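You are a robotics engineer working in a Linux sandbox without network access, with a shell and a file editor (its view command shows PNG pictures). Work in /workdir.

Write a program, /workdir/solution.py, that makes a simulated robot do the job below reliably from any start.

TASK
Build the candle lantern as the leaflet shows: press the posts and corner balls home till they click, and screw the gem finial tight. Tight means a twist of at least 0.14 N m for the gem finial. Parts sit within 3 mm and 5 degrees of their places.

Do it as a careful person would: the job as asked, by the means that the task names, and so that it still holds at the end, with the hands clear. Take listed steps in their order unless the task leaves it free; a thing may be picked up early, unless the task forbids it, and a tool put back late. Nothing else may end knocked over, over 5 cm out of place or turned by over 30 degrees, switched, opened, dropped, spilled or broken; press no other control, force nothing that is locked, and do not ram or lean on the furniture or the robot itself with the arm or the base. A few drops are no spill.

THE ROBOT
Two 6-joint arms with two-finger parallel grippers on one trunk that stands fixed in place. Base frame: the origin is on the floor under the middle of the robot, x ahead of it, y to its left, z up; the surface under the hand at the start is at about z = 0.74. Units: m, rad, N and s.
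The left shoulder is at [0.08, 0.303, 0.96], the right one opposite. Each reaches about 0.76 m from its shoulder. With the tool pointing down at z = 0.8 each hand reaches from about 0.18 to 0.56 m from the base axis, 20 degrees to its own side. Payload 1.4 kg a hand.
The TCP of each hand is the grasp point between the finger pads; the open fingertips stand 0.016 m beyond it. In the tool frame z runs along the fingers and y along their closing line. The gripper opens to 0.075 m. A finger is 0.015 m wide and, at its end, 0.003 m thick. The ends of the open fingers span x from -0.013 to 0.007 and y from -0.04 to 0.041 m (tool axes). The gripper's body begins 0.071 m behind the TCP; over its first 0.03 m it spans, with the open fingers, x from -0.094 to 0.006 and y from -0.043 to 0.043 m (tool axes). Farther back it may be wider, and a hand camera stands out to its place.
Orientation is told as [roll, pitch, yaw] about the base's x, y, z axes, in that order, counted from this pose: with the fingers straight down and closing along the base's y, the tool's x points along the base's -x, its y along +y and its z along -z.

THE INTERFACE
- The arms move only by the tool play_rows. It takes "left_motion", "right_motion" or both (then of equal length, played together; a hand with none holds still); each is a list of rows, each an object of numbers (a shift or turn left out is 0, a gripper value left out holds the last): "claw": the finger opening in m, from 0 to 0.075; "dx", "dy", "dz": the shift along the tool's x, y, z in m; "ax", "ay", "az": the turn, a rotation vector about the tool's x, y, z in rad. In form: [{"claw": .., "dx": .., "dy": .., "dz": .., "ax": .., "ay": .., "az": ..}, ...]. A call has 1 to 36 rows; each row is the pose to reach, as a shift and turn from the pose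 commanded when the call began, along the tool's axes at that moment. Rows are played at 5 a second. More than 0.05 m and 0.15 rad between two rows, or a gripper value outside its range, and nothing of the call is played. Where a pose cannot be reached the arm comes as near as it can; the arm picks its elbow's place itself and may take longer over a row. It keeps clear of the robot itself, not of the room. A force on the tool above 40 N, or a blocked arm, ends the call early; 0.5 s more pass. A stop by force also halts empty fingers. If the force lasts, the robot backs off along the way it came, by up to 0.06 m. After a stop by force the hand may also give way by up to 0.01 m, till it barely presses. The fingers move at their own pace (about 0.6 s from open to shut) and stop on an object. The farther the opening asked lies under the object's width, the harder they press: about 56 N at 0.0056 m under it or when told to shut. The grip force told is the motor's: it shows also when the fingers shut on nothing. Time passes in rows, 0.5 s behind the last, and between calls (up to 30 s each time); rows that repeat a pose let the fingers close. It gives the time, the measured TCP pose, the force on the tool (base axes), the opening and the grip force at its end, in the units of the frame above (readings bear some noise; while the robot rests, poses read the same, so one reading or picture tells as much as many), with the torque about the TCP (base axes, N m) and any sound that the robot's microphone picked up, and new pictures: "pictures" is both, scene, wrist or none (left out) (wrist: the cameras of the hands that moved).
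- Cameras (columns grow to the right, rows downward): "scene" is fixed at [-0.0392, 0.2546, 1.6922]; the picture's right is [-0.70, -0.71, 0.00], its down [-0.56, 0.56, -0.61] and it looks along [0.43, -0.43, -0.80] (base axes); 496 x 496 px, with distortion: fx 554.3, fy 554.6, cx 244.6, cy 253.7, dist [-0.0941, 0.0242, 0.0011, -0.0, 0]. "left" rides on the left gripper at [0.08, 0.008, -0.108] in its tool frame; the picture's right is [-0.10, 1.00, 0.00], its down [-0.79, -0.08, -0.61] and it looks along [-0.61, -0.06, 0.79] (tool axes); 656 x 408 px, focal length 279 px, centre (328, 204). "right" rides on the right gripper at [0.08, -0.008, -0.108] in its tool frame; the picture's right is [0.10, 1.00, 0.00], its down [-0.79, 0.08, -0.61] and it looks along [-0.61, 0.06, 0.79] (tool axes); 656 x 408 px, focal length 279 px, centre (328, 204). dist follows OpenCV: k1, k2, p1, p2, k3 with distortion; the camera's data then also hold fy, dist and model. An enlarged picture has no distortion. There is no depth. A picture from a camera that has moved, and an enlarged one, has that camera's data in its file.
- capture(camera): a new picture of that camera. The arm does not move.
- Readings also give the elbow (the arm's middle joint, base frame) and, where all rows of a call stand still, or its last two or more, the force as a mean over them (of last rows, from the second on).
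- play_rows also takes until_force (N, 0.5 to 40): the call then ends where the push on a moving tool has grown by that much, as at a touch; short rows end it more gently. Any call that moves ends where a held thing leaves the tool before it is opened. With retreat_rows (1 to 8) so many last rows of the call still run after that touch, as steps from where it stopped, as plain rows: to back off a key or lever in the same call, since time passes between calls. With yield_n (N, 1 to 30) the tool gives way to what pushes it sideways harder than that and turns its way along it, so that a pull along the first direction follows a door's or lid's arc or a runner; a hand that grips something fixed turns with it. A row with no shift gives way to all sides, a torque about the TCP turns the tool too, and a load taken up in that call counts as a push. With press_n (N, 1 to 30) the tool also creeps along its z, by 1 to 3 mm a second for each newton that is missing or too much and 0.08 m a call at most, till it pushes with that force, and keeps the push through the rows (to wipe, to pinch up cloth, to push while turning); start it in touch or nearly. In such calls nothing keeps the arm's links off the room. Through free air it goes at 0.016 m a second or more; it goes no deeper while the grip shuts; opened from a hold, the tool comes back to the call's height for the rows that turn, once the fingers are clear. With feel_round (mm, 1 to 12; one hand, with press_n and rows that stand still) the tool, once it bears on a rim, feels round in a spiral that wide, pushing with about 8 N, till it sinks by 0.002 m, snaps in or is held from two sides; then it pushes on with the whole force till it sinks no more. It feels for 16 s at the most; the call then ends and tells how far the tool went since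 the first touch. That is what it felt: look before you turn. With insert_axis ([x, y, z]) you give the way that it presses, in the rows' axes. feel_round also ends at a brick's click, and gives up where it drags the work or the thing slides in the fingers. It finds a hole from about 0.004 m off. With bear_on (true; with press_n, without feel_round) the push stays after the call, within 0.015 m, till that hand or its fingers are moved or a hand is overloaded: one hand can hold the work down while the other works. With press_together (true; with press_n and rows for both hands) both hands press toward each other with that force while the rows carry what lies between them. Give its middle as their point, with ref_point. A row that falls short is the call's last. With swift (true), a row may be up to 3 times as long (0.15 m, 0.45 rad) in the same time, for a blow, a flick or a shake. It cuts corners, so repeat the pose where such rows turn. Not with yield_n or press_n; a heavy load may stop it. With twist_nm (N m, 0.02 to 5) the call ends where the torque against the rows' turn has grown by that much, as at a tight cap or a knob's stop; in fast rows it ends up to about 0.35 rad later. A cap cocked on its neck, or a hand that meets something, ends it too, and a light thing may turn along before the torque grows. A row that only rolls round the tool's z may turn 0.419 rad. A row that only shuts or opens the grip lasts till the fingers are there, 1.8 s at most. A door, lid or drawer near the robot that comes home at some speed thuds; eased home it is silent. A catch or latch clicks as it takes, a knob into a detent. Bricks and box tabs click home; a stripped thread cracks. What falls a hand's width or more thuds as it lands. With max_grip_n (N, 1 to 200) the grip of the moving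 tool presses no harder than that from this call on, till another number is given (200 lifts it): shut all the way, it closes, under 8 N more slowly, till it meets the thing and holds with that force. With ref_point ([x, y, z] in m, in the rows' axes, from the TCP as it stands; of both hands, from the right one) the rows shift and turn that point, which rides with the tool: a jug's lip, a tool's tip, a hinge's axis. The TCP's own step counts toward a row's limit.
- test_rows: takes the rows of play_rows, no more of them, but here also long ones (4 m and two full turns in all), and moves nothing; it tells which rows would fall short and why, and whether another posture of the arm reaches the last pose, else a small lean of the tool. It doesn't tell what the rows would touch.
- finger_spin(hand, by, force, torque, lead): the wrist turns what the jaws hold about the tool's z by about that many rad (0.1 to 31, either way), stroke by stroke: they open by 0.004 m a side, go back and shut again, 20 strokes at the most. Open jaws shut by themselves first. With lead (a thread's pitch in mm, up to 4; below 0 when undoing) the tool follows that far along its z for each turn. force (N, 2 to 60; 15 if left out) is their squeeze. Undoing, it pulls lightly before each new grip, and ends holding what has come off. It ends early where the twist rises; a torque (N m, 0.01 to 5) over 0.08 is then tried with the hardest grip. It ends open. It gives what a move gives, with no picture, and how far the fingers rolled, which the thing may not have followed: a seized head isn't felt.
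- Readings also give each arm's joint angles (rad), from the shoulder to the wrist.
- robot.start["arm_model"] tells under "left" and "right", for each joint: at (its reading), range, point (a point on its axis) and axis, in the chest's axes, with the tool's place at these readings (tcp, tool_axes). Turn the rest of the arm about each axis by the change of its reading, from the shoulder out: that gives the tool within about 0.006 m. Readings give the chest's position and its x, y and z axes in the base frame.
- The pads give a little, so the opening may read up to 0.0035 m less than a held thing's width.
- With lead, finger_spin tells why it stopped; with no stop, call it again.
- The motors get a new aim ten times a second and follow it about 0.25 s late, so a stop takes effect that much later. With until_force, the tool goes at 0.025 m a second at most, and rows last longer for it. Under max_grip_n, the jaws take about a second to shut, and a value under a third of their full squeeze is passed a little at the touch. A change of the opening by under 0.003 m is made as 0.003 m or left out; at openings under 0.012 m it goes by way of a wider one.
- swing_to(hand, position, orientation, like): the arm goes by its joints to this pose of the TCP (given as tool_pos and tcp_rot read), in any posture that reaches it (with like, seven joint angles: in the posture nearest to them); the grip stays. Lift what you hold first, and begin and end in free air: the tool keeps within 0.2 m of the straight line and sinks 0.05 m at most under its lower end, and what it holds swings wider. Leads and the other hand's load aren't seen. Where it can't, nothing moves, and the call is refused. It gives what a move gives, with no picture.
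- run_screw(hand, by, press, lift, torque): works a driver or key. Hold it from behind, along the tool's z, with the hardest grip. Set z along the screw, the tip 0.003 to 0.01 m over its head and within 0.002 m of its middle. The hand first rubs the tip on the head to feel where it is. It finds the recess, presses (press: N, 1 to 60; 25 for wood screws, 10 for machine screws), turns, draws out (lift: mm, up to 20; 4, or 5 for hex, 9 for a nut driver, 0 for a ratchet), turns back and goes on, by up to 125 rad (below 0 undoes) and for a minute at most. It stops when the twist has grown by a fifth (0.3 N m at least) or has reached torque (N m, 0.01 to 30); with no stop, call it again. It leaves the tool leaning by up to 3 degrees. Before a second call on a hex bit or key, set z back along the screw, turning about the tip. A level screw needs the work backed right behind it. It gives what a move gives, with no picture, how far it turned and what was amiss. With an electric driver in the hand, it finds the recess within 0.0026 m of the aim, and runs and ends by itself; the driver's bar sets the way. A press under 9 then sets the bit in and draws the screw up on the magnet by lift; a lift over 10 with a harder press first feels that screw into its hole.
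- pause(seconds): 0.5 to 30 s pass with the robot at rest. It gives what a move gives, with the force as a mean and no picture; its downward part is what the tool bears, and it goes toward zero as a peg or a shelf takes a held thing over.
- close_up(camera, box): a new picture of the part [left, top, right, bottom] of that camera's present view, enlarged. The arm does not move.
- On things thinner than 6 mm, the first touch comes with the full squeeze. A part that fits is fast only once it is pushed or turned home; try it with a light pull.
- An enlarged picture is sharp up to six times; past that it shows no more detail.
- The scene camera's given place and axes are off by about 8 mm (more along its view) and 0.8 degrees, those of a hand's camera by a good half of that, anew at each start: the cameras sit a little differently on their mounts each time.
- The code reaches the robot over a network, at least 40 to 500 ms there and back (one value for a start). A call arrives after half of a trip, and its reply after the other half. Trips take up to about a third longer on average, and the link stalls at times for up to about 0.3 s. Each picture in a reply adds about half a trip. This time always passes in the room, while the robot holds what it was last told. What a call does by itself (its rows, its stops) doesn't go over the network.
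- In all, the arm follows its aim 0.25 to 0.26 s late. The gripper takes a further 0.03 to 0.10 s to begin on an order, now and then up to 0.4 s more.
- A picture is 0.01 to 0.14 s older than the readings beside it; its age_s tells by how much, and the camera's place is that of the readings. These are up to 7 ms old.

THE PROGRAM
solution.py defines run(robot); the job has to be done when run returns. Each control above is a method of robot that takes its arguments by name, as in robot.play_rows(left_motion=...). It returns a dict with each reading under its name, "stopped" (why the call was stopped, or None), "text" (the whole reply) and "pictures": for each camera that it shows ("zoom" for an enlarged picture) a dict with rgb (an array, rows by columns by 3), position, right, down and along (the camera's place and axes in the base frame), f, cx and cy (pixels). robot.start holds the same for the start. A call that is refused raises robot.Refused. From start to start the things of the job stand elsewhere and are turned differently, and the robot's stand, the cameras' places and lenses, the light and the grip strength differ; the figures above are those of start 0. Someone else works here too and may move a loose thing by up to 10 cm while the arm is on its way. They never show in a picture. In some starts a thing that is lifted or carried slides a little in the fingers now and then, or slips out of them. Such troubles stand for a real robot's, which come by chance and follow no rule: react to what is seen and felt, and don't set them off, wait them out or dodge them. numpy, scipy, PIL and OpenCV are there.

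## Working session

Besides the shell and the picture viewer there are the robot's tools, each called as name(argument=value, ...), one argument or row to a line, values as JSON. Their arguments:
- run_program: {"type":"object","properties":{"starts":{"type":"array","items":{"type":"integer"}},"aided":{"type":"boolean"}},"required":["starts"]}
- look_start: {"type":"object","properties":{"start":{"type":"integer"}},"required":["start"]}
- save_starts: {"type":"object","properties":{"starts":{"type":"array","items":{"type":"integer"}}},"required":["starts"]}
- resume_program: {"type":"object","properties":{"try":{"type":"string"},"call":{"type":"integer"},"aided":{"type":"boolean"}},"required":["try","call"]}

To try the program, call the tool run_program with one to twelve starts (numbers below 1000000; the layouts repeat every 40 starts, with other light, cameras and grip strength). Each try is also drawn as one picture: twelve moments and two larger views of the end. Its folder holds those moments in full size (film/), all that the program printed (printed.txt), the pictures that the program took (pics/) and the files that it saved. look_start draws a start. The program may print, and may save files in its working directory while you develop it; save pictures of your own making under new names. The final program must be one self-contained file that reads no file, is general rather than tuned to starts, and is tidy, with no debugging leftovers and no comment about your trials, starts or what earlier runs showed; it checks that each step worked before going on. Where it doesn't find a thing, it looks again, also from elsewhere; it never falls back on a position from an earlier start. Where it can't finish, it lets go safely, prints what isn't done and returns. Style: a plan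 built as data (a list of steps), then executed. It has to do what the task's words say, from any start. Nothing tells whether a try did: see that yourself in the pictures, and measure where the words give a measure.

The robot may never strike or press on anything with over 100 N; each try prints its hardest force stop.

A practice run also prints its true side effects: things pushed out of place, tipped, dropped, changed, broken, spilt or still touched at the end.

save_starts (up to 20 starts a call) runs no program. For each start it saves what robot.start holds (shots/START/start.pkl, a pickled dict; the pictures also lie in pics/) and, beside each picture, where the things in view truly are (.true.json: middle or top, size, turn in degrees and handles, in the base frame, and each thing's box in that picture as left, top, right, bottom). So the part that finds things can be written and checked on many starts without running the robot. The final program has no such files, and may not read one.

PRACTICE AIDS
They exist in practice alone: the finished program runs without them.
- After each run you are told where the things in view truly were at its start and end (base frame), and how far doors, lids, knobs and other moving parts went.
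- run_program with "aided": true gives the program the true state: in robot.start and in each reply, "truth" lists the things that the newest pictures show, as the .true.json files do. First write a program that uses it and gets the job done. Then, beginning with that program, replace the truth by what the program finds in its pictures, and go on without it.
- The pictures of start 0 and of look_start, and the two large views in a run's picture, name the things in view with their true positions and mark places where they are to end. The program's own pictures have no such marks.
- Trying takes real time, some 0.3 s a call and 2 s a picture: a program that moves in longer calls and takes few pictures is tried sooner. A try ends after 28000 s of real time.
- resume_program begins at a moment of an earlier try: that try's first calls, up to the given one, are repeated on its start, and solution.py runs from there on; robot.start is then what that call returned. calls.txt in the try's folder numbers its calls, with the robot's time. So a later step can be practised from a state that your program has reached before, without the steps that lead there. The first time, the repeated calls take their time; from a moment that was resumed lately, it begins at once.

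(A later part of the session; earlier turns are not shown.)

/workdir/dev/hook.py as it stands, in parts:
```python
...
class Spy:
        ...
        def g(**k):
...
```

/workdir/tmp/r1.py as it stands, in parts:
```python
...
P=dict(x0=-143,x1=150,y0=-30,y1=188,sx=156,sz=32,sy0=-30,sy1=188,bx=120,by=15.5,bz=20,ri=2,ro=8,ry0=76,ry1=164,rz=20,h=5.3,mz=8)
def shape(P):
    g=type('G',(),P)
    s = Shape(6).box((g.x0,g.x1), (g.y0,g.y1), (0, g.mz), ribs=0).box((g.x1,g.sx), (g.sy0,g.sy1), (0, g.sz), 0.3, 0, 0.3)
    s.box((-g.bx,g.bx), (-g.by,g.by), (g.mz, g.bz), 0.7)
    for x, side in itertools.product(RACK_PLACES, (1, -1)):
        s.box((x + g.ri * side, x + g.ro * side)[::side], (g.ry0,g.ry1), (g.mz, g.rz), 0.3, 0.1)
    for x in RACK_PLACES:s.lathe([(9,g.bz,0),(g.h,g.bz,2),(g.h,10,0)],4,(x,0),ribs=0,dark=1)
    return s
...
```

```bash
cd /workdir; cat src/k_skills.py
```

```text
# ---------------------------------------------------------------------------
# Handling the parts
# ---------------------------------------------------------------------------

class Handler(Station):
    def steer(self, arm, goal, point=(0, 0, 0), within=(1, 1, 2), stride=8 * MM):
        """Brings the tool to a pose in free air, till a point that rides with it is within so many mm of its place."""
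        aim = goal
        for _ in range(4):
            if arm.glide(aim, stride):
                raise Trouble(f"the {arm.name} hand was stopped ({arm.reply['stopped']})")
            miss = moved(goal, point) - moved(arm.pose(), point)
            close = np.abs(miss) < np.array(within) * MM
            if close.all() or np.linalg.norm(miss) > 8 * MM:
                return
            aim = pose(-miss * np.where(close, 1, 0.15)) @ goal

    def approach(self, arm, part, grasp, gape):
        """Comes up to a part with open fingers, looking on the way."""
        planned, far = part.pose() @ grasp, standoff(part.kind, grasp)
        self.travel(arm, backed(far)(planned), min(part.kind.width + gape, WIDEST))
        if part.parent is self.rack:
            self.look(arm, [self.rack])
        for distance in (far - 14 * MM, 0):
            seen = self.look(arm, [part], [arm])[part]
            shift = gap(part.pose() @ grasp, planned)
            if not seen and part.parent not in self.arms:
                arm.glide(backed(far)(planned))
                self.lose(part)
            if part.kind is BALL and np.linalg.norm(shift[3:]) > 5 * DEG:
                grasp = inv(part.pose()) @ pose(part.pose()[:3, 3], planned[:3, :3]) @ pose(-BALL.pad)
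                shift = gap(part.pose() @ grasp, planned)
            if np.linalg.norm(shift[:3]) > 15 * MM or np.linalg.norm(shift[3:]) > 14 * DEG:
                arm.glide(backed(far)(planned))
                raise Trouble(f"the {part.name} lies otherwise than it seemed")
            self.steer(arm, backed(distance)(part.pose() @ grasp), within=(1.2, 1.2, 1.5 if distance == 0 else 3))
        return grasp

    def close(self, arm, part, grasp):
        """Shuts the fingers on a part, which they centre and square up between them."""
        kind = part.kind
        arm.grip(0)
        if not -4.5 * MM < arm.opening - kind.width < 2.5 * MM:
            arm.grip(kind.width + GAPE)
            arm.glide(backed(standoff(kind, grasp))(arm.pose()))
            part.loosen(4 * part.play)
            raise Trouble(f"the fingers did not get hold of the {part.name}")
        pinch = grasp @ pose(kind.pad)
        step = gap(inv(arm.pose()) @ part.pose() @ pinch, pose(kind.pad)) * (1, 0, 1, kind is BALL, 1, kind is BALL)
        T = nudged(pose(kind.pad), step) @ inv(pinch)
        lever = carry(pose(kind.pad), T)
        cov, play = (lever @ spread(np.array(shifts) * MM, np.array(turns) * DEG) @ lever.T for shifts, turns in (
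            ((1.2, 0.3, 1.2), (8, 8, 8) if kind is BALL else (1, 2.5, 1)), ((1.5, 0.2, 1.5), (0.7, 3, 0.7))))
        part.put(arm, T, cov, play)
        arm.held = part

    def check_hold(self, arm):
        """Looks at what the hand holds: it may have slid in the fingers, or out of them."""
        part = arm.held
        part.loosen(0.05 * part.play)
        if arm.opening < part.kind.width - 5 * MM:
            self.lose(part)
        if not self.look(arm, [part])[part]:
            part.loosen(16 * part.play)
            if not self.look(arm, [part])[part] and part.kind.width < 5 * MM:
                self.lose(part)

    def pick(self, arm, part, grasp, gape):
        self.close(arm, part, self.approach(arm, part, grasp, gape))
        arm.glide(raised(arm.pose(), 0.035), 6 * MM)
        self.check_hold(arm)

    def let_go(self, arm, gape=SLACK):
        """Opens the fingers and draws the hand back from the part."""
        part = arm.held
        distance, arm.held = standoff(part.kind, inv(part.T)), None
        arm.grip(part.kind.width + gape)
        way = -arm.pose()[:3, 2] + (UP if gape == SLACK else 0)
        arm.glide(pose(unit(way) * distance) @ arm.pose(), 8 * MM)

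    def put_down(self, arm):
        """Lays the held part on a free, level spot, as it can rest if the hand allows, else as it is held."""
        part, kind, room, options = arm.held, arm.held.kind, self.room(arm), []
        spots = TABLE_SPOTS[(np.linalg.norm((TABLE_SPOTS - arm.chain.base)[:, :2], axis=1) < 0.42) & (TABLE_SPOTS[:, 0] > 0.25)]
        for penalty, attitude in [(0, rest) for rest in kind.rests[:1]] + [(20, part.pose())]:
            for yaw in np.arange(12) * 30 * DEG:
                T = pose(R=(yawed(yaw) @ attitude)[:3, :3]) @ pose(-kind.middle)
                points = moved(T, skin(kind))
                ground = room.heights(spots[:, None] + points)
                level = (ground[..., 5].max(1) - ground[..., 0].min(1) < MM) & (ground[:, 0, 0] < TABLE + MAT + MM)
                places = np.array([pose(np.r_[spot[:2], z - points[:, 2].min()]) @ T
                                   for spot, z in zip(spots[level], ground[level, 0, 0])]).reshape(-1, 4, 4)
                tools = places @ inv(part.T)
                costs = room.costs(arm.chain, tools, spheres_at(kind.width + SLACK), [lifted(0.04)]) + steepness(tools)
                options += zip(costs + penalty + 5 * np.linalg.norm(places[:, :3, 3] - part.pose()[:3, 3], axis=1), places)
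        for cost, place in sorted(options, key=lambda option: option[0])[:20]:
            tool = place @ inv(part.T)
            if cost < NEVER and arm.reaches([raised(tool, 0.03), tool]):
                self.travel(arm, raised(tool, 0.03))
                arm.glide(raised(tool, -2 * MM), 5 * MM, touching=True)
                self.let_go(arm)
                part.put(self.belief, place, spread(3 * MM, 4 * DEG), spread(2.5 * MM, 3 * DEG))
                return self.look(arm, [part])[part] or self.lose(part)
        raise Trouble(f"there is no place to put the {part.name} down")

    def meet(self, giver, options, costs):
        """Brings the held part to where the other hand can come to one of the options, and tells which."""
        taker, part = self.other(giver), giver.held
        for _, place, option in meetings(self.room(), giver, taker, options, costs, self.rng):
            if giver.reaches([place @ inv(part.T)]):
                self.park(taker)
                self.travel(giver, place @ inv(part.T))
                self.check_hold(giver)
                return option
        raise Trouble(f"the hands cannot meet at the {part.name}")

    def hand_over(self, giver, values):
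        """Passes the held part to the other hand, in the grasp of least value."""
        taker, part, kind = self.other(giver), giver.held, giver.held.kind
        options = (kind.turns[::1 if kind.spins else 2, None] @ kind.grasps).reshape(-1, 4, 4)
        costs = np.tile(values + awkwardness(kind), len(options) // len(values))
        usable = costs < NEVER
        costs[usable] += crowding(kind, inv(part.T), options[usable])
        grasp = self.meet(giver, options, costs)
        grasp = self.approach(taker, part, grasp, GAPE)
        distance = standoff(kind, inv(part.T))
        self.close(taker, part, grasp)
        giver.held = None
        giver.grip(kind.width + GAPE)
        giver.glide(backed(distance)(giver.pose()), 8 * MM)
        self.look(giver, [part])
        self.check_hold(taker)

    def inspect(self, arm):
        """Shows the underside of the held part to the other hand's camera."""
        viewer, part = self.other(arm), arm.held
        ways = itertools.product(np.arange(0, 2 * math.pi, 0.5), (0.45, 0.65))
        options = np.array([backed(0.04)(tool_pose((0, 0, 0), yaw, math.pi - tilt)) for yaw, tilt in ways])
        option = self.meet(arm, options, crowding(part.kind, inv(part.T), options))
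        self.travel(viewer, part.pose() @ option, 30 * MM)
        self.look(viewer, [part])
        if self.unsure(part):
            raise Trouble(f"the hole of the {part.name} does not show")

    def unsure(self, ball):
        """Whether it is still open which way the hole of a held ball points."""
        across = ball.pose()[:3, :2]
        return np.trace(across.T @ self.belief.relation(ball, ball.parent)[1][3:, 3:] @ across) > (4 * DEG) ** 2

    def values(self, kind, seat, hand_overs, without):
        """For each arm and grasp, the cost of getting the part into its seat from there."""
        room = self.room(without=without)
        direct = {arm: place_costs(room, arm, kind, seat, kind.grasps).min(0) for arm in self.arms}
        values = direct
        for _ in range(hand_overs):
            values = {arm: np.minimum(direct[arm], (pair_costs(kind) + values[self.other(arm)]).min(1)) for arm in self.arms}
        return values

    def fetch(self, parts, seat):
        """Picks up the one of the parts that is easiest to bring into the seat."""
        kind, room, choices = parts[0].kind, self.room(), []
        for part in parts:
            self.settle(part)
        for hand_overs, gape in ((0, GAPE), (2, GAPE), (2, SLACK)):
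            if not choices or min(choice[0] for choice in choices) > (HAND_OVER + 8 if gape == GAPE else 30):
                values = self.values(kind, seat, hand_overs, parts)
                for part, arm in itertools.product(parts, self.arms):
                    costs = pick_costs(room, arm, part, gape) + values[arm] + 3 * (gape < GAPE)
                    for k, g in zip(*np.unravel_index(np.argsort(costs, axis=None)[:40], costs.shape)):
                        if costs[k, g] < NEVER:
                            choices.append((costs[k, g], arm, part, kind.turns[k] @ kind.grasps[g], gape))
        for cost, arm, part, grasp, gape in sorted(choices, key=lambda choice: choice[0]):
            self.park(self.other(arm))
            if arm.reaches([backed(standoff(kind, grasp))(part.pose() @ grasp), part.pose() @ grasp]):
                log("FETCH", part.name, arm.name, "cost %.1f" % cost, "tilt %.0f" % (math.acos(-(part.pose() @ grasp)[2, 2]) / DEG), grasp[:3, 3] / MM)
                return self.pick(arm, part, grasp, gape)
        raise Trouble(f"no hand can take the {parts[0].name}")


# ---------------------------------------------------------------------------
# Putting the lantern together
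# ---------------------------------------------------------------------------

THREAD, PITCH = 6 * MM, 1 * MM      # of the stud that takes the finial
TWIST = 0.17                        # N m; tight is 0.14


class Fitting:
    """A part in a hand, and the seat that it is to go into."""

    def __init__(self, arm, mate, seat):
        self.arm, self.part, self.mate, self.seat = arm, arm.held, mate, seat

    def tool(self, height, aside=(0, 0)):
        """The tool pose that has the part so high over its seat."""
        return pose(np.r_[aside, height]) @ self.mate.pose() @ self.seat @ inv(self.part.T)

    def miss(self):
        """How far the part is from its seat, as shift and turn."""
        return gap(self.part.pose(), self.mate.pose() @ self.seat)

    def point(self):
        return self.part.T[:3, 3]

    def sights(self):
        """The groups of bodies to look at, to see how the part stands to its seat."""
        return [[body] for body in (self.part, self.mate) if isinstance(body, Body)]


class Builder(Handler):
    def __init__(self, robot):
        super().__init__(robot)
        self.seated, self.target, self.bearing = {}, None, 4.0

    def line_up(self, fitting, step, aside):
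        """Brings the part just over its seat, by eye."""
        arm, mate = fitting.arm, fitting.mate
        guides = [[body] for body in self.located() if body.parent is mate and body.kind is step.guide
                  and np.linalg.norm((body.T - step.seat)[:2, 3]) < 0.08]
        for attempt, height in enumerate(np.array([9, 5, 4, 4]) * MM):
            self.check_hold(arm)
            if mate is not self.belief and self.look(arm, [mate], *guides)[mate] is False:
                arm.glide(raised(arm.pose(), 0.02))
                self.lose(mate.root())
            miss = fitting.miss() - np.r_[aside, step.kind.entry, 0, 0, 0]
            log("ALIGN", miss / U)
            if np.linalg.norm(miss[:2]) > 20 * MM:
                raise Trouble(f"the seat for the {fitting.part.name} has moved")
            if attempt and np.linalg.norm(miss[:2]) < step.within and np.linalg.norm(miss[3:]) < 1.2 * DEG:
                return
            self.steer(arm, fitting.tool(step.kind.entry + height, aside), fitting.point(),
                       (0.7 * step.within / MM, 0.7 * step.within / MM, 2.5), 5 * MM)

    def lower(self, fitting, height, aside):
        """Takes the part down to a height over its seat, or till it bears; tells how high it then is."""
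        arm = fitting.arm
        for _ in range(20):
            before = fitting.miss()[2]
            goal = max(height, before - np.clip(12 * arm.give(fitting.point()), 10 * MM, 24 * MM))
            arm.glide(fitting.tool(goal, aside), 5 * MM, touching=True)
            if goal == height or before - fitting.miss()[2] < 3 * MM:
                break
        if fitting.miss()[2] > height + 3 * MM:
            arm.press(4, fitting.point())
        log("DOWN", fitting.miss() / U)
        return fitting.miss()[2]

    def insert(self, fitting, step):
        """Takes the part into the mouth of its seat, trying a little aside where it stands on the rim."""
        entry = step.kind.entry
        for attempt in range(7):
            aside = turn(UP * 2.4 * attempt)[:2, 0] * min(max(attempt - 1, 0), 3) * 0.6 * MM
            self.line_up(fitting, step, aside)
            if self.lower(fitting, max(entry - 9 * MM, -2 * MM), aside) < max(entry - 3.5 * MM, entry / 2):
                return
            self.look(fitting.arm, *fitting.sights())
            fitting.arm.glide(fitting.tool(entry + 9 * MM), 5 * MM)
        raise Trouble(f"the {fitting.part.name} does not go in")

    def set_in(self, fitting, step):
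        """Takes the part all the way down, and presses it home if it is one that clicks."""
        arm = fitting.arm
        if fitting.miss()[2] > 2 * MM:
            self.lower(fitting, -2 * MM, fitting.miss()[:2] * (fitting.miss()[2] < 20 * MM))
        for force in step.pushes:
            if not arm.sounds and fitting.miss()[2] < 6 * MM:
                arm.press(force, fitting.point())
                log("PUSHED", force, fitting.miss() / U, arm.sounds)
        self.look(arm, *fitting.sights())
        log("IN", fitting.miss() / U)
        if not arm.sounds and (step.pushes or fitting.miss()[2] > 2.8 * MM):
            arm.glide(fitting.tool(step.kind.entry + HOVER), 6 * MM)
            fitting.part.loosen(spread(0, 8 * DEG) if step.kind is BALL else fitting.part.play)
            raise Trouble(f"the {fitting.part.name} does not go home")
        if step.kind is FINIAL:
            arm.swivel(-FIRST_TURN, 0.1, self.bearing, fitting.point(), TWIST)
            fitting.seat = fitting.seat @ yawed(fitting.miss()[5])

    def release(self, fitting, fast):
        """Lets the part go and looks whether it sits in its seat, unless it is fast there."""
        arm, part, mate = fitting.arm, fitting.part, fitting.mate
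        self.let_go(arm)
        if mate is self.belief:
            part.put(mate, fitting.seat, 2 * ON_TABLE, ON_TABLE)
            return self.look(arm, [part])[part] or self.lose(part)
        part.put(mate, fitting.seat, IN_SEAT if fast else spread(1.2 * MM, 1.5 * DEG), IN_SEAT)
        mate.root().loosen(0.1 * ON_TABLE)
        seen = self.look(arm, [mate], [part])[part]
        log("SEATED", seen, fitting.miss() / U)
        if seen is False and not fast:
            self.lose(part)
        if not fast and (np.linalg.norm(fitting.miss()[:3]) > 4.5 * MM or tilt_of(inv(fitting.seat) @ part.T) > 7 * DEG):
            raise Trouble(f"the {part.name} does not sit in its seat")
        part.expect(mate, fitting.seat, [0.5 * MM] * 3 + [DEG, DEG, 1 if part.kind is FINIAL else DEG])

    def fit_in(self, step, mate, seat):
        """One move towards getting a part into a seat; tells whether it is in."""
        kind, there = step.kind, mate.pose() @ seat
        arm = next((arm for arm in self.arms if arm.held), None)
        if not arm:
            loose = [body for body in self.located() if body.kind is kind and body not in self.seated.values()]
            self.fetch([body for body in loose if body.parent is mate is not self.belief] or loose, there)
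            return False
        self.check_hold(arm)
        costs = place_costs(self.room(), arm, kind, there, inv(arm.held.T)[None])[:, 0]
        log("PLACE costs", np.sort(costs)[:3])
        if costs.min() > HAND_OVER + 6:
            values = self.values(kind, there, 1, ())[self.other(arm)]
            if values.min() + HAND_OVER < costs.min():
                self.hand_over(arm, values)
                return False
        if kind is BALL and self.unsure(arm.held):
            self.inspect(arm)
            log("INSPECT", arm.held.T[:3, 2])
            return False
        self.park(self.other(arm))
        for k in np.argsort(costs)[:(costs < NEVER).sum()]:
            fitting = Fitting(arm, mate, seat @ kind.turns[k])
            if arm.reaches([fitting.tool(kind.entry + HOVER), fitting.tool(0)]):
                self.travel(arm, fitting.tool(kind.entry + HOVER))
                arm.sounds = ""
                self.insert(fitting, step)
                self.set_in(fitting, step)
                self.release(fitting, bool(step.pushes))
                self.seated[step.name] = fitting.part
                return True
        name = arm.held.name
        self.put_down(arm)
        raise Trouble(f"the {name} cannot be brought to its seat")

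    def assemble(self, step):
        return self.fit_in(step, self.bodies[step.mate], step.seat)

    def tighten(self, step):
        """One stroke on the finial; tells whether it is down on the roof and tight."""
        finial, roof, choices = self.bodies["finial"], self.bodies[step.mate], []
        if finial.parent is not roof:
            self.seated = {name: part for name, part in self.seated.items() if part is not finial}
            self.fit_in(step, roof, raised(step.seat, THREAD))
            return False
        for arm in self.arms:
            choices += strokes(self.room(without=[finial]), arm, finial)
        for _, arm, grasp, angle in sorted(choices, key=lambda choice: choice[0])[:240:6]:
            self.park(self.other(arm))
            if arm.reaches([finial.pose() @ yawed(-part) @ grasp for part in np.linspace(0, angle, 8)]):
                self.close(arm, finial, self.approach(arm, finial, grasp, GAPE))
                fitting = Fitting(arm, roof, step.seat)
                tight = self.turn_down(fitting, angle)
                fitting.seat = raised(step.seat, np.clip(fitting.miss()[2], 0, THREAD)) @ yawed(fitting.miss()[5])
                self.release(fitting, True)
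                return tight
        raise Trouble("no hand can turn the finial")

    def turn_down(self, fitting, angle):
        """Turns the held finial. Near the end it goes in short pieces, and bears harder if the lantern goes along.
        It is tight when it is down and meets the twist as soon as it is turned."""
        arm, roof = fitting.arm, fitting.mate
        while angle > 20 * DEG:
            free = (fitting.miss()[2] - 0.9 * MM) / PITCH * 2 * math.pi
            piece, before = min(angle, max(free, 45 * DEG)), roof.pose()
            met, turned = arm.swivel(-piece, 0.12 if free > piece / 2 else 0.06, self.bearing, fitting.point(), TWIST)
            self.plinth.loosen(spread(0, (0, 0, 4 * DEG)))
            self.look(arm, [fitting.part], [roof])
            log("TURNED", met, turned / DEG, fitting.miss() / U, "roof %.1f" % (gap(roof.pose(), before)[5] / DEG), arm.sounds)
            angle += turned
            if met and abs(turned) < 15 * DEG:
                return fitting.miss()[2] < 1.2 * MM
            if gap(roof.pose(), before)[5] < -6 * DEG:
                self.bearing = min(self.bearing + 6, 22)
        return False

    def work_place(self):
        """The place for the plinth at which upright hands reach over the whole lantern with most ease."""
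        here = pose(self.plinth.pose()[:3, 3] * (1, 1, 0) + TABLE * UP, yawed(yaw_of(self.plinth.pose()))[:3, :3])
        moves = np.array([(0, 0, 0)] + list(itertools.product(np.arange(0.31, 0.42, 0.01) - here[0, 3],
                                                              np.arange(-0.1, 0.101, 0.01), np.arange(-2, 3) * 12 * DEG)))
        places = np.array([nudged(here, np.r_[x, y, 0, 0, 0, yaw]) for x, y, yaw in moves])
        foot = np.array(list(itertools.product(*[np.linspace(-0.07, 0.07, 8)] * 2, (0,))))
        ground = self.room(without=[self.plinth]).heights(foot @ places[:, :3, :3].transpose(0, 2, 1) + places[:, None, :3, 3])
        costs = np.where(ground[..., 4].max(1) > TABLE + MM, NEVER, 5 + 25 * np.linalg.norm(moves * (1, 1, 0.1), axis=1))
        costs[0] = 0
        for kind, seat in HIGH_SEATS:
            tools = places[:, None] @ raised(seat, kind.entry + HOVER) @ kind.turns @ tool_pose((0, 0, kind.top))
            source = next(body for body in self.located() if body.kind is kind).pose()[:3, 3]
            costs += np.min([np.minimum(0.012 / np.maximum(arm.chain.solve(tools)[1].max(1), 0.001) ** 2, 25)
                             + 3 * (np.linalg.norm((source - arm.chain.base)[:2]) > 0.47) for arm in self.arms], axis=0)
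        log("WORK PLACE", moves[costs.argmin()], "cost %.1f, staying %.1f" % (costs.min(), costs[0]))
        return places[costs.argmin()] if costs.argmin() else None

    def bring_near(self, step):
        """Moves the plinth only if the hands would not reach well over it where it stands."""
        if self.plinth.parent is self.belief:
            self.target = self.work_place()
        return self.target is None or self.fit_in(step, self.belief, self.target)
```

```bash
cd /workdir; cat dev/hook.py dev/off.py dev/lg.sh dev/ov.py dev/ed.py; cat tmp/r1.py; ls runs | tail -20; df -h . | tail -1
```

```text
# ======================= development hook =======================
import pickle,time,io,sys,os,traceback
np.set_printoptions(suppress=True,linewidth=200,precision=2)
U=np.array([MM]*3+[DEG]*3)
LOG=open('log.txt','w');STATE=dict(n=0,pic=0,t=0);T00=time.process_time()
def log(*a):print('[%d %.0f %.0fs]'%(STATE['n'],STATE['t'],time.process_time()-T00),*a,file=LOG,flush=True)
def brief(r):
    o=[]
    for h in('left','right'):
        if STATE.get('hand')in(h,'both') and h+'_force' in r:o.append('F%s T%s w%.1f'%(np.round(r[h+'_force'],0),np.round(r[h+'_torque'],2),r[h+'_opening']*1e3))
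    ex={k:v for k,v in r.items() if not k.startswith(('left','right','chest')) and k not in('text','t','pictures','truth') and v}
    return ' '.join(o)+' '+(str(ex) if ex else '')
class Spy:
    def __init__(s,r):s.r=r;s.start=r.start;s.Refused=r.Refused
    def __getattr__(s,n):
        f=getattr(s.r,n)
        def g(**k):
            STATE['n']+=1;r=f(**k);STATE['t']=r.get('t',STATE['t']);STATE['hand']=k.get('hand') or ('left' if 'left_motion' in k else 'right')
            if r.get('truth'):STATE['truth']=r['truth']
            if n=='test_rows':
                if 'every row is in reach' not in r['text']:log('test_rows',r['text'][:260].replace('\n',' '))
            elif n not in('capture','close_up'):
                rows=k.get('left_motion')or k.get('right_motion')or[]
                log(n,STATE['hand'][0],len(rows),np.array([rows[-1].get(x,0) for x in ROW_KEYS])/U if rows else'',{a:b for a,b in k.items() if'motion'not in a}or'',brief(r))
                if set(k)&{'press_n','twist_nm','by'} or r.get('stopped'):log('   TEXT',' | '.join(l for l in r['text'].split('\n') if not l.startswith(('left','right','chest','t:')))[:500])
            return r
        return g
def overlay(S,camera,pic,body,fit,tag):
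    if not SAVE:return
    im=(255*(pic.rgb[:,:,::-1]/255.)**.85).astype(np.uint8)
    if fit.T is not None:
        o=Outline(pic,camera,body.shape,fit.T,STATE['screens'],1200)
        for u in o.pixels:cv2.circle(im,tuple(np.int32(u*16)),9,(0,0,255),-1,cv2.LINE_AA,4)
    cv2.putText(im,tag,(4,400),0,.55,(0,255,0),2)
    os.makedirs('o',exist_ok=True);cv2.imwrite('o/%04d_%s.jpg'%(STATE['n'],getattr(body,'name','').replace(' ','')),im,[cv2.IMWRITE_JPEG_QUALITY,85])
SAVE=True
def wrap(cls,name):
    f=getattr(cls,name)
    def d(g):setattr(cls,name,lambda *a,**k:g(f,*a,**k));return g
    return d
@wrap(Station,'screens')
def _(f,*a,**k):STATE['screens']=f(*a,**k);return STATE['screens']
@wrap(Station,'measure')
def _(f,S,camera,pictures,body,*a,**k):
    C=camera.pose();before=inv(C)@body.pose();r=f(S,camera,pictures,body,*a,**k);fit=S.fit
    d=gap(C@inv(camera.pose())@body.pose(),C@before)/U
    log('  measure',camera.name[0],body.name,r,'sup %.2f seen %.2f surp %.0f'%(fit.support,fit.seen,getattr(fit,'surprise',-1)),'moved',np.round(d,1),'z%.1f'%(pictures.f/279))
    if r is not None:overlay(S,C,pictures,body,fit,'%d %s %.2f'%(STATE['n'],body.name,fit.support))
    return r
@wrap(Station,'examine')
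def _(f,S,camera,wide,body,guess):
    fit,T,pic=f(S,camera,wide,body,guess)
    log('  examine',body.name,'sup %.2f seen %.2f col %.2f'%(fit.support,fit.seen,fit.colour),np.round(moved(fit.T,body.kind.middle),3),'tilt %.0f/%.0f'%(tilt_of(fit.T)/DEG,tilt_of(T)/DEG))
    overlay(S,camera.pose(),S.picture,body,fit,'%d ?%s %.2f c%.2f'%(STATE['n'],body.name,fit.support,fit.colour))
    return fit,T,pic
KINDS={n:v for n,v in globals().items() if isinstance(v,Kind)}
def report(S):
    for b in S.located():
        T=b.pose();log('   ',b.name,getattr(b.parent,'name','room'),np.round(moved(T,b.kind.middle)*1e3,1),'yaw %.0f tilt %.0f'%(yaw_of(T)/DEG,tilt_of(T)/DEG))
def checkpoint(S,tag):
    class P(pickle.Pickler):
        def persistent_id(s,o):
            if isinstance(o,Spy):return'robot'
            if isinstance(o,Kind):return[n for n,v in KINDS.items() if v is o][0]
            if isinstance(o,type) and globals().get(o.__name__)is o and o.__module__==Station.__module__:return o.__name__
    keep={k:S.__dict__.pop(k) for k in('fit','picture') if k in S.__dict__}
    with open('ck%04d.pkl'%STATE['n'],'wb') as f:P(f).dump((S,STATE['n']))
    S.__dict__.update(keep);log('CHECKPOINT',tag)
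def restore(robot,path):
    class Un(pickle.Unpickler):
        def persistent_load(s,i):return robot if i=='robot' else globals()[i]
    S,STATE['n']=Un(open(path,'rb')).load();return S
# offline loader with checkpoints
import os,pickle,glob,json,time
os.chdir('/workdir/tmp')
for f in sorted(glob.glob('/workdir/src/*.py'))+['/workdir/dev/hook.py']:exec(compile(open(f).read(),f,'exec'))
def ck(run,start,n=None):
    fs=sorted(glob.glob('/workdir/runs/%03d_start%d/ck*.pkl'%(run,start)))
    f=fs[-1] if n is None else [x for x in fs if int(x[-8:-4])==n][0]
    return restore(None,f)
def runpic(run,name):
    f=glob.glob('/workdir/runs/%03d_*%s/pics/%s*.json'%(run[0],'start%d'%run[1],name))
    f=[x for x in f if 'true' not in x][0];d=json.load(open(f));d['rgb']=cv2.imread(f[:-5]+'.png')[:,:,::-1];return d
def callpic(run,start,n):
    d='/workdir/runs/%03d_start%d/'%(run,start)
    calls=[l.split() for l in open(d+'calls.txt') if l[0].isdigit()]
    ns=[int(c[0]) for c in calls if c[3] in('capture','close_up')]
    fs=sorted((f for f in glob.glob(d+'pics/*.png') if not os.path.basename(f).startswith('000')),key=lambda f:int(os.path.basename(f).split('_')[0]))
    f=fs[ns.index(n)-len(ns)];j=json.load(open(f[:-4]+'.json'));j['rgb']=cv2.imread(f)[:,:,::-1];return j
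#!/bin/bash
# lg.sh RUN START [from] [to] [grep -v pattern]
f=/workdir/runs/$(printf %03d $1)_start$2/log.txt; [ -f $f ] || f=$(ls /workdir/runs/$(printf %03d $1)_*/log.txt | head -1)
awk -v a=${3:-0} -v b=${4:-99999} '{if(substr($1,1,1)=="["){n=substr($1,2)+0} if(n>=a&&n<=b)print}' $f | sed -E 's/^\[([0-9]+) [0-9]+ [0-9]+s\]/\1/; s/ +/ /g; s/play_rows/pl/; s/measure/m/' | grep -Ev "${5:-^$}" | cut -c1-${W:-170}
import sys,glob,cv2,numpy as np
# ov.py RUN cols scale prefixes...
run=glob.glob('/workdir/runs/%03d_*%s'%(int(sys.argv[1].split(':')[0]),'start'+sys.argv[1].split(':')[1] if ':' in sys.argv[1] else ''))[0];cols=int(sys.argv[2]);z=float(sys.argv[3]);ims=[]
for a in sys.argv[4:]:
    n,_,name=a.partition('_')
    fs=sorted(glob.glob(f'{run}/o/{int(n):04d}_{name}*.jpg')) if n.isdigit() else sorted(glob.glob(f'{run}/{a}'))
    ims+=[cv2.resize(cv2.imread(f),None,fx=z,fy=z,interpolation=cv2.INTER_AREA) for f in fs]
h=max(i.shape[0] for i in ims);w=max(i.shape[1] for i in ims);ims=[cv2.copyMakeBorder(i,0,h-i.shape[0],0,w-i.shape[1],0) for i in ims]
while len(ims)%cols:ims.append(ims[0]*0)
cv2.imwrite('/workdir/tmp/a.png',np.vstack([np.hstack(ims[i:i+cols]) for i in range(0,len(ims),cols)]))
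def edit(p,*pairs):
    p='/workdir/src/'+p if '/' not in p else p
    s=open(p).read()
    for a,b in pairs:
        assert s.count(a)==1,(p,a,s.count(a))
        s=s.replace(a,b)
    open(p,'w').write(s)
def between(p,a,b,new):
    p='/workdir/src/'+p if '/' not in p else p
    s=open(p).read();i=s.index(a);j=s.index(b,i) if b else len(s)
    open(p,'w').write(s[:i]+new+s[j:])
exec(open('/workdir/dev/off.py').read())
import re
RK={0:((.296,-.044),(.5,-.035)),2:((.331,.062),(.535,.068)),5:((.235,.04),(.439,.052)),6:((.345,-.051),(.549,-.047)),7:((.317,-.038),(.521,-.043))}
P=dict(x0=-143,x1=150,y0=-30,y1=188,sx=156,sz=32,sy0=-30,sy1=188,bx=120,by=15.5,bz=20,ri=2,ro=8,ry0=76,ry1=164,rz=20,h=5.3,mz=8)
def shape(P):
    g=type('G',(),P)
    s = Shape(6).box((g.x0,g.x1), (g.y0,g.y1), (0, g.mz), ribs=0).box((g.x1,g.sx), (g.sy0,g.sy1), (0, g.sz), 0.3, 0, 0.3)
    s.box((-g.bx,g.bx), (-g.by,g.by), (g.mz, g.bz), 0.7)
    for x, side in itertools.product(RACK_PLACES, (1, -1)):
        s.box((x + g.ri * side, x + g.ro * side)[::side], (g.ry0,g.ry1), (g.mz, g.rz), 0.3, 0.1)
    for x in RACK_PLACES:s.lathe([(9,g.bz,0),(g.h,g.bz,2),(g.h,10,0)],4,(x,0),ribs=0,dark=1)
    return s
views=[];S0=shape(P)
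for s,(a,b) in RK.items():
    a,b=np.array(a),np.array(b);R=pose(np.r_[(a+b)/2,TABLE])@yawed(math.atan2(*(b-a)[::-1]));after=False;k=0
    for l in open('/workdir/runs/024_start%d/log.txt'%s):
        after|='CHECKPOINT front lattice' in l
        m=re.match(r'\[(\d+) .*measure . rack True sup ([\d.]+) seen ([\d.]+)',l)
        if m and after and float(m[3])>.5 and k<4:
            pic=Picture(callpic(24,s,int(m[1])));C=pic.read_pose
            f=fit_shape([pic],C,S0,R,spread(15*MM,2.5*DEG),(),4);k+=1
            print(s,m[1],m[2],'%.2f'%f.support)
            if f.support>.42:views.append([pic,C,f.T])
def score(P,keep=False):
    S=shape(P);t=0
    for v in views:
        f=refine([v[0]],v[1],S,v[2],v[2],spread(5*MM,2*DEG),());t+=f.support
        if keep:v[2]=f.T
    return t/len(views)
best=score(P,True);print(len(views),best)
for st in(3,1.5,.7):
    for k in P:
        for sg in(1,-1):
            ok=False
            while True:
                Q=dict(P);Q[k]+=sg*st*(.4 if k in('h','ri') else 1);v=score(Q)
                if v>best+.0005:P=Q;best=score(P,True);ok=True
                else:break
            if ok:break
    print(round(best,3),{k:round(v,1) for k,v in P.items()},flush=True)
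ims=[];S=shape(P)
for pic,C,T in sorted(views,key=lambda v:-v[0].f)[:4]:
    im=pic.rgb[:,:,::-1].astype(np.uint8).copy()
    for u in Outline(pic,C,S,T,(),1500).pixels:cv2.circle(im,tuple(np.int32(u*16)),9,(0,0,255),-1,cv2.LINE_AA,4)
    ims.append(im)
cv2.imwrite('/workdir/tmp/a.png',np.vstack([np.hstack(ims[:2]),np.hstack(ims[2:])]))
015_start5
016_start3
017_start3
018_start3
019_start3
020_start3
021_start3
022_start3
023_start1
023_start2
023_start3
023_start4
023_start5
023_start6
024_start0
024_start2
024_start4
024_start5
024_start6
024_start7
/dev/vda        252G  4.3G   77G   6% /
```

```bash
cd /workdir; python - <<'E'
s=open('tmp/r1.py').read()
s=s.replace("sx=156,","st=6,").replace("(g.x1,g.sx)","(g.x1,g.x1+g.st)")
s=s.replace("""    S=shape(P);t=0
""","""    if P['st']<1 or P['ro']<P['ri']+1 or P['bz']<P['mz']+1 or P['rz']<P['mz']+1 or P['ri']<1:return 0
    S=shape(P);t=0
""")
open('tmp/r1.py','w').write(s)
E
timeout 560 python tmp/r1.py 2>&1 | tail -12
```

```text
2 1461 0.64 0.60
5 723 0.60 0.50
6 510 0.47 0.42
6 516 0.61 0.57
6 522 0.46 0.37
6 526 0.45 0.39
7 621 0.45 0.46
7 627 0.57 0.53
11 0.5374494827566821
0.602 {'x0': -143, 'x1': 150, 'y0': -30, 'y1': 188, 'st': 3, 'sz': 32, 'sy0': -30, 'sy1': 188, 'bx': 120, 'by': 15.5, 'bz': 20, 'ri': 2, 'ro': 11, 'ry0': 79, 'ry1': 164, 'rz': 23, 'h': 5.3, 'mz': 5}
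0.667 {'x0': -143, 'x1': 150, 'y0': -30, 'y1': 189.5, 'st': 1.5, 'sz': 30.5, 'sy0': -30, 'sy1': 189.5, 'bx': 123.0, 'by': 15.5, 'bz': 18.5, 'ri': 2, 'ro': 9.5, 'ry0': 79, 'ry1': 164, 'rz': 23, 'h': 4.7, 'mz': 5}
0.69 {'x0': -143.7, 'x1': 149.3, 'y0': -30, 'y1': 188.8, 'st': 1.5, 'sz': 31.2, 'sy0': -30.7, 'sy1': 189.5, 'bx': 123.7, 'by': 14.8, 'bz': 18.5, 'ri': 2, 'ro': 10.2, 'ry0': 79, 'ry1': 164, 'rz': 22.3, 'h': 4.7, 'mz': 5}
```

View /workdir/tmp/a.png

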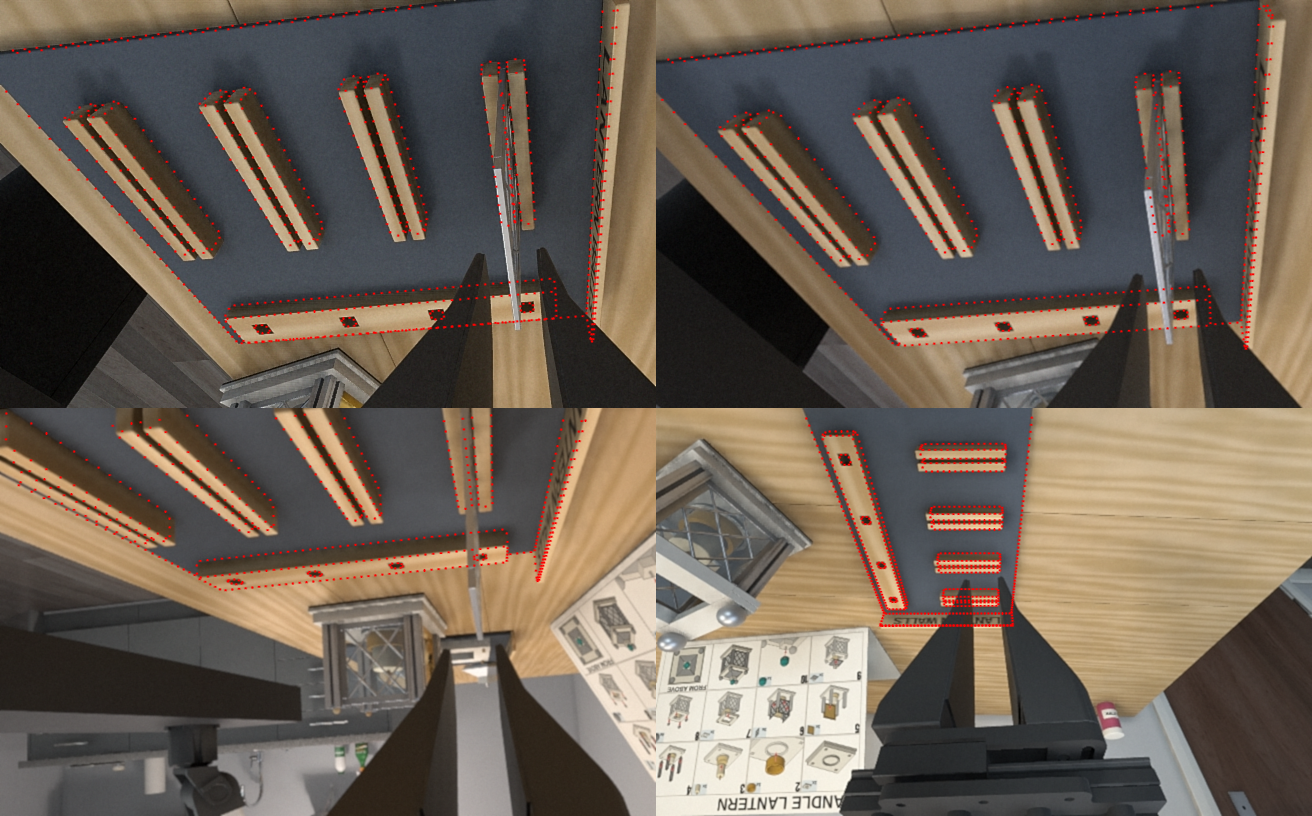

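```bash
cd /workdir; python - <<'E'
import json,glob
for s in (0,4):
    fs=glob.glob(f'shots/{s}/pics/*.true.json')
    seen={}
    for f in fs:
        d=json.load(open(f))
        for t in (d if isinstance(d,list) else d.get('things',d)):
            seen[t['name']]=t
    for n,t in seen.items():
        if any(k in n for k in('post','pane','mirror','wall','tray','mat','rack')):print(s,{k:v for k,v in t.items() if k!='box'})
E
```

```text
0 {'name': 'mirror pane', 'centre': [0.289, 0.076, 0.797], 'size': [0.088, 0.003, 0.098], 'yaw': -88.0, 'tilt': 2, 'foot_top_z': [0.748, 0.846]}
0 {'name': 'lattice pane', 'centre': [0.493, 0.084, 0.797], 'size': [0.088, 0.003, 0.098], 'yaw': -88.0, 'tilt': 2, 'foot_top_z': [0.748, 0.846]}
0 {'name': 'grooved post', 'centre': [0.5, -0.035, 0.808], 'size': [0.018, 0.018, 0.117], 'yaw': -88.0, 'tilt': 0, 'foot_top_z': [0.75, 0.867]}
4 {'name': 'mirror pane', 'centre': [0.333, 0.087, 0.797], 'size': [0.088, 0.003, 0.098], 'yaw': -90.0, 'tilt': 2, 'foot_top_z': [0.748, 0.846]}
4 {'name': 'lattice pane', 'centre': [0.537, 0.088, 0.797], 'size': [0.088, 0.003, 0.098], 'yaw': -90.0, 'tilt': 2, 'foot_top_z': [0.748, 0.846]}
4 {'name': 'grooved post', 'centre': [0.539, -0.032, 0.808], 'size': [0.018, 0.018, 0.117], 'yaw': -90.0, 'tilt': 0, 'foot_top_z': [0.75, 0.867]}
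```

```bash
cd /workdir; python - <<'E'
s=open('tmp/r1.py').read()
s=s.replace("bx=120,by=15.5,bz=20,ri=2,ro=8,ry0=76,ry1=164,rz=20,h=5.3","bx=123,by=15,bz=20,ri=2,ro=10,ry0=78,ry1=164,rz=24,h=5.0")
s=s.replace("    for k in P:\n","    for k in P:\n        if k in('mz','bz','st'):continue\n").replace("in(3,1.5,.7)","in(2,1,.5,.5)")
open('tmp/r1.py','w').write(s)
E
timeout 560 python tmp/r1.py 2>&1 | tail -5
```

```text
14 0.6009850181921532
0.64 {'x0': -141, 'x1': 150, 'y0': -28, 'y1': 188, 'st': 6, 'sz': 34, 'sy0': -30, 'sy1': 188, 'bx': 123, 'by': 15, 'bz': 20, 'ri': 2, 'ro': 10, 'ry0': 74, 'ry1': 164, 'rz': 24, 'h': 5.0, 'mz': 8}
0.674 {'x0': -141, 'x1': 149, 'y0': -29, 'y1': 188, 'st': 6, 'sz': 35, 'sy0': -29, 'sy1': 187, 'bx': 123, 'by': 15, 'bz': 20, 'ri': 2, 'ro': 10, 'ry0': 74, 'ry1': 163, 'rz': 24, 'h': 4.6, 'mz': 8}
0.679 {'x0': -142.0, 'x1': 149, 'y0': -29, 'y1': 188, 'st': 6, 'sz': 35, 'sy0': -29, 'sy1': 187, 'bx': 123.5, 'by': 15, 'bz': 20, 'ri': 2.2, 'ro': 10, 'ry0': 74, 'ry1': 163, 'rz': 24.5, 'h': 4.6, 'mz': 8}
0.682 {'x0': -142.0, 'x1': 149, 'y0': -29, 'y1': 188.5, 'st': 6, 'sz': 35, 'sy0': -29, 'sy1': 186.5, 'bx': 123.5, 'by': 15, 'bz': 20, 'ri': 2.2, 'ro': 10, 'ry0': 74, 'ry1': 163, 'rz': 24.5, 'h': 4.6, 'mz': 8}
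```

```bash
cd /workdir; cat tmp/b3.py; ls -la tmp/balls.pkl; W=150 dev/lg.sh 24 4 0 60 'pl |TEXT' | head -50
```

```text
exec(open('/workdir/dev/off.py').read())
data=pickle.load(open('/workdir/tmp/balls.pkl','rb'));res=[];C=np.eye(4)
for run,s,n,T,crop in data:
    pic=Picture(callpic(run,s,n));b=fit_shape([pic],C,BALL.shape,T,spread(.5*MM,DEG),(),1);Lb=b.evidence/(b.score-.4)
    o=(0,1,0,0)
    for there in ball_attitudes(pic,C,T):
        h=fit_shape([pic],C,BALL.shape,there,spread(.5*MM,4*DEG),(),1);Lh=h.evidence/(h.score-.4)
        hs=(h.support*Lh-b.support*Lb)/max(Lh-Lb,20)
        a=np.linspace(0,2*np.pi,24,endpoint=False)
        pts=np.array([np.c_[r*np.cos(a),r*np.sin(a),-8+0*a] for r in(5.2,6.2,7.2)])*MM
        v=pic.sample(pic.project(moved(h.T,pts))).mean(2)
        if hs>o[0]:o=(hs,v.std()/v.mean(),math.acos(h.T[:3,2]@unit(T[:3,3]))/DEG,v.mean())
    res.append((o,run,s,n,crop))
pickle.dump(res,open('/workdir/tmp/balls2.pkl','wb'))
res.sort(key=lambda r:-r[0][0]);ims=[]
for o,run,s,n,crop in res:
    if o[0]>0.05:
        im=cv2.copyMakeBorder(crop,0,12,0,6,0);cv2.putText(im,'%d %d %d'%(o[0]*100,o[1]*100,o[2]),(0,74),0,.36,(255,255,255));ims.append(im)
print(len(ims),len(res))
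while len(ims)%18:ims.append(ims[0]*0)
cv2.imwrite('/workdir/tmp/a.png',np.vstack([np.hstack(ims[i:i+18]) for i in range(0,len(ims),18)]))
-rw-r--r-- 1 agent agent 1562197 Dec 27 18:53 tmp/balls.pkl
2 m r right True sup 0.79 seen 1.00 surp 2 moved [ 0.1 -2.6 -0.1 0.4 0.3 -0.1] z2.6
4 m l left True sup 0.84 seen 1.00 surp 1 moved [ 1.6 0.7 0.8 0.3 -0.1 -0.1] z2.6
4 CHECKPOINT plinth within reach
9 examine plinth sup 0.72 seen 0.72 col 0.97 [ 0.51 -0.2 0.71] tilt 5/0
9 examine rack sup 0.44 seen 0.59 col 0.84 [0.39 0.05 0.81] tilt 0/0
9 examine tray sup 0.64 seen 0.51 col 0.79 [ 0.48 -0.46 0.76] tilt 1/0
10 examine frame sup 0.89 seen 0.59 col 0.91 [ 0.52 -0.41 0.76] tilt 0/0
11 examine frame sup 0.07 seen 0.76 col 0.72 [ 0.35 -0.52 0.75] tilt 13/0
12 examine frame sup 0.26 seen 0.79 col 0.57 [ 0.52 -0.31 0.76] tilt 1/0
13 examine roof sup 0.22 seen 0.88 col 0.97 [ 0.5 -0.39 0.76] tilt 2/0
14 examine roof sup 0.16 seen 0.88 col 0.63 [ 0.32 -0.49 0.78] tilt 23/0
15 examine roof sup 0.23 seen 0.95 col 0.90 [ 0.45 -0.42 0.78] tilt 4/0
16 examine roof sup 0.13 seen 0.66 col 0.67 [ 0.46 -0.24 0.77] tilt 7/0
17 examine cup sup 0.88 seen 0.91 col 1.00 [ 0.34 -0.39 0.76] tilt 0/0
18 examine candle sup 0.52 seen 0.95 col 0.83 [ 0.31 -0.47 0.77] tilt 18/0
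19 examine candle sup 0.22 seen 0.79 col 0.83 [ 0.31 -0.49 0.77] tilt 83/90
20 examine candle sup 0.13 seen 0.16 col 0.70 [ 0.18 -0.12 0.76] tilt 95/90
21 examine candle sup 0.48 seen 0.95 col 0.90 [ 0.51 -0.35 0.76] tilt 89/90
22 examine ball 1 sup 0.16 seen 0.95 col 0.87 [ 0.31 -0.52 0.75] tilt 2/0
23 examine ball 1 sup 0.70 seen 0.85 col 1.00 [ 0.44 -0.48 0.75] tilt 16/0
24 examine ball 2 sup 0.64 seen 0.71 col 1.00 [ 0.39 -0.55 0.75] tilt 17/0
25 examine ball 3 sup 0.26 seen 0.94 col 0.97 [ 0.47 -0.36 0.75] tilt 8/0
26 examine ball 3 sup 0.25 seen 0.88 col 0.90 [ 0.3 -0.49 0.77] tilt 7/0
27 examine ball 3 sup 0.22 seen 0.94 col 0.73 [ 0.34 -0.35 0.75] tilt 2/0
28 test_rows right hand would fall short: row 5 (row 5: the arm would meet the other arm; short by 0.072 m and 0.087 rad; no clear posture reaches the
31 m l plinth None sup 0.00 seen 0.00 surp -1 moved [ 0. -0. 0. -0. 0. 0.] z1.0
31 m l rack True sup 0.46 seen 0.17 surp 4 moved [13.4 1.2 7.1 -0.7 -0.4 0.7] z1.0
31 m l tray None sup 0.00 seen 0.00 surp -1 moved [ 0. 0. -0. 0. -0. 0.] z1.0
35 m r plinth True sup 0.61 seen 0.88 surp 13 moved [-24.7 -14.4 -5.8 -2.2 -0.7 4.7] z1.0
35 m r rack True sup 0.55 seen 0.27 surp 12 moved [-1.9 0.3 4.6 0.8 0.1 0.5] z1.0
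35 m r tray True sup 0.71 seen 0.69 surp 7 moved [ 0. 2.8 -1.4 0. -0.1 -0. ] z1.0
36 examine frame sup 0.92 seen 0.81 col 0.97 [ 0.51 -0.4 0.76] tilt 1/0
37 examine roof sup 0.18 seen 0.38 col 0.67 [0.49 0. 0.78] tilt 9/0
38 examine roof sup 0.22 seen 0.89 col 0.87 [ 0.51 -0.54 0.78] tilt 4/0
39 examine roof sup 0.10 seen 0.53 col 0.60 [0.54 0.03 0.77] tilt 4/0
40 examine roof sup 0.11 seen 0.50 col 0.77 [0.45 0. 0.77] tilt 14/0
41 examine candle sup 0.27 seen 0.56 col 0.00 [0.52 0.01 0.78] tilt 4/0
42 examine candle sup 0.39 seen 0.47 col 0.20 [0.54 0.02 0.76] tilt 89/90
43 examine candle sup 0.08 seen 0.26 col 0.27 [ 0.43 -0.02 0.75] tilt 106/90
44 examine finial sup 0.76 seen 0.94 col 1.00 [ 0.47 -0.52 0.76] tilt 0/0
45 examine ball 3 sup 0.81 seen 0.93 col 1.00 [ 0.48 -0.58 0.75] tilt 8/0
48 m r plinth True sup 0.66 seen 0.60 surp 3 moved [ 0.6 -4.5 -1.7 -0.3 0. -0.1] z1.0
48 m r rack True sup 0.46 seen 0.46 surp 10 moved [ 2. 0.7 0. 0.3 -0.3 -0.3] z1.0
48 m r tray True sup 0.76 seen 0.45 surp 10 moved [-3.5 -5.2 3. -0.3 -0.1 0. ] z1.0
49 examine roof sup 0.15 seen 0.33 col 0.60 [ 0.39 -0. 0.77] tilt 5/0
50 examine roof sup 0.43 seen 0.17 col 0.63 [0.52 0.15 0.77] tilt 11/0
51 examine candle sup 0.71 seen 1.00 col 0.93 [ 0.3 -0.47 0.77] tilt 14/0
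52 examine ball 4 sup 0.73 seen 0.95 col 1.00 [ 0.28 -0.56 0.75] tilt 143/0
56 m l plinth True sup 0.62 seen 0.59 surp 8 moved [-7.5 0.7 -9.5 0.8 0.7 -0.5] z1.0
56 m l rack True sup 0.46 seen 0.44 surp 16 moved [20.9 0.8 1.4 0.1 0.2 -0.4] z1.0
```

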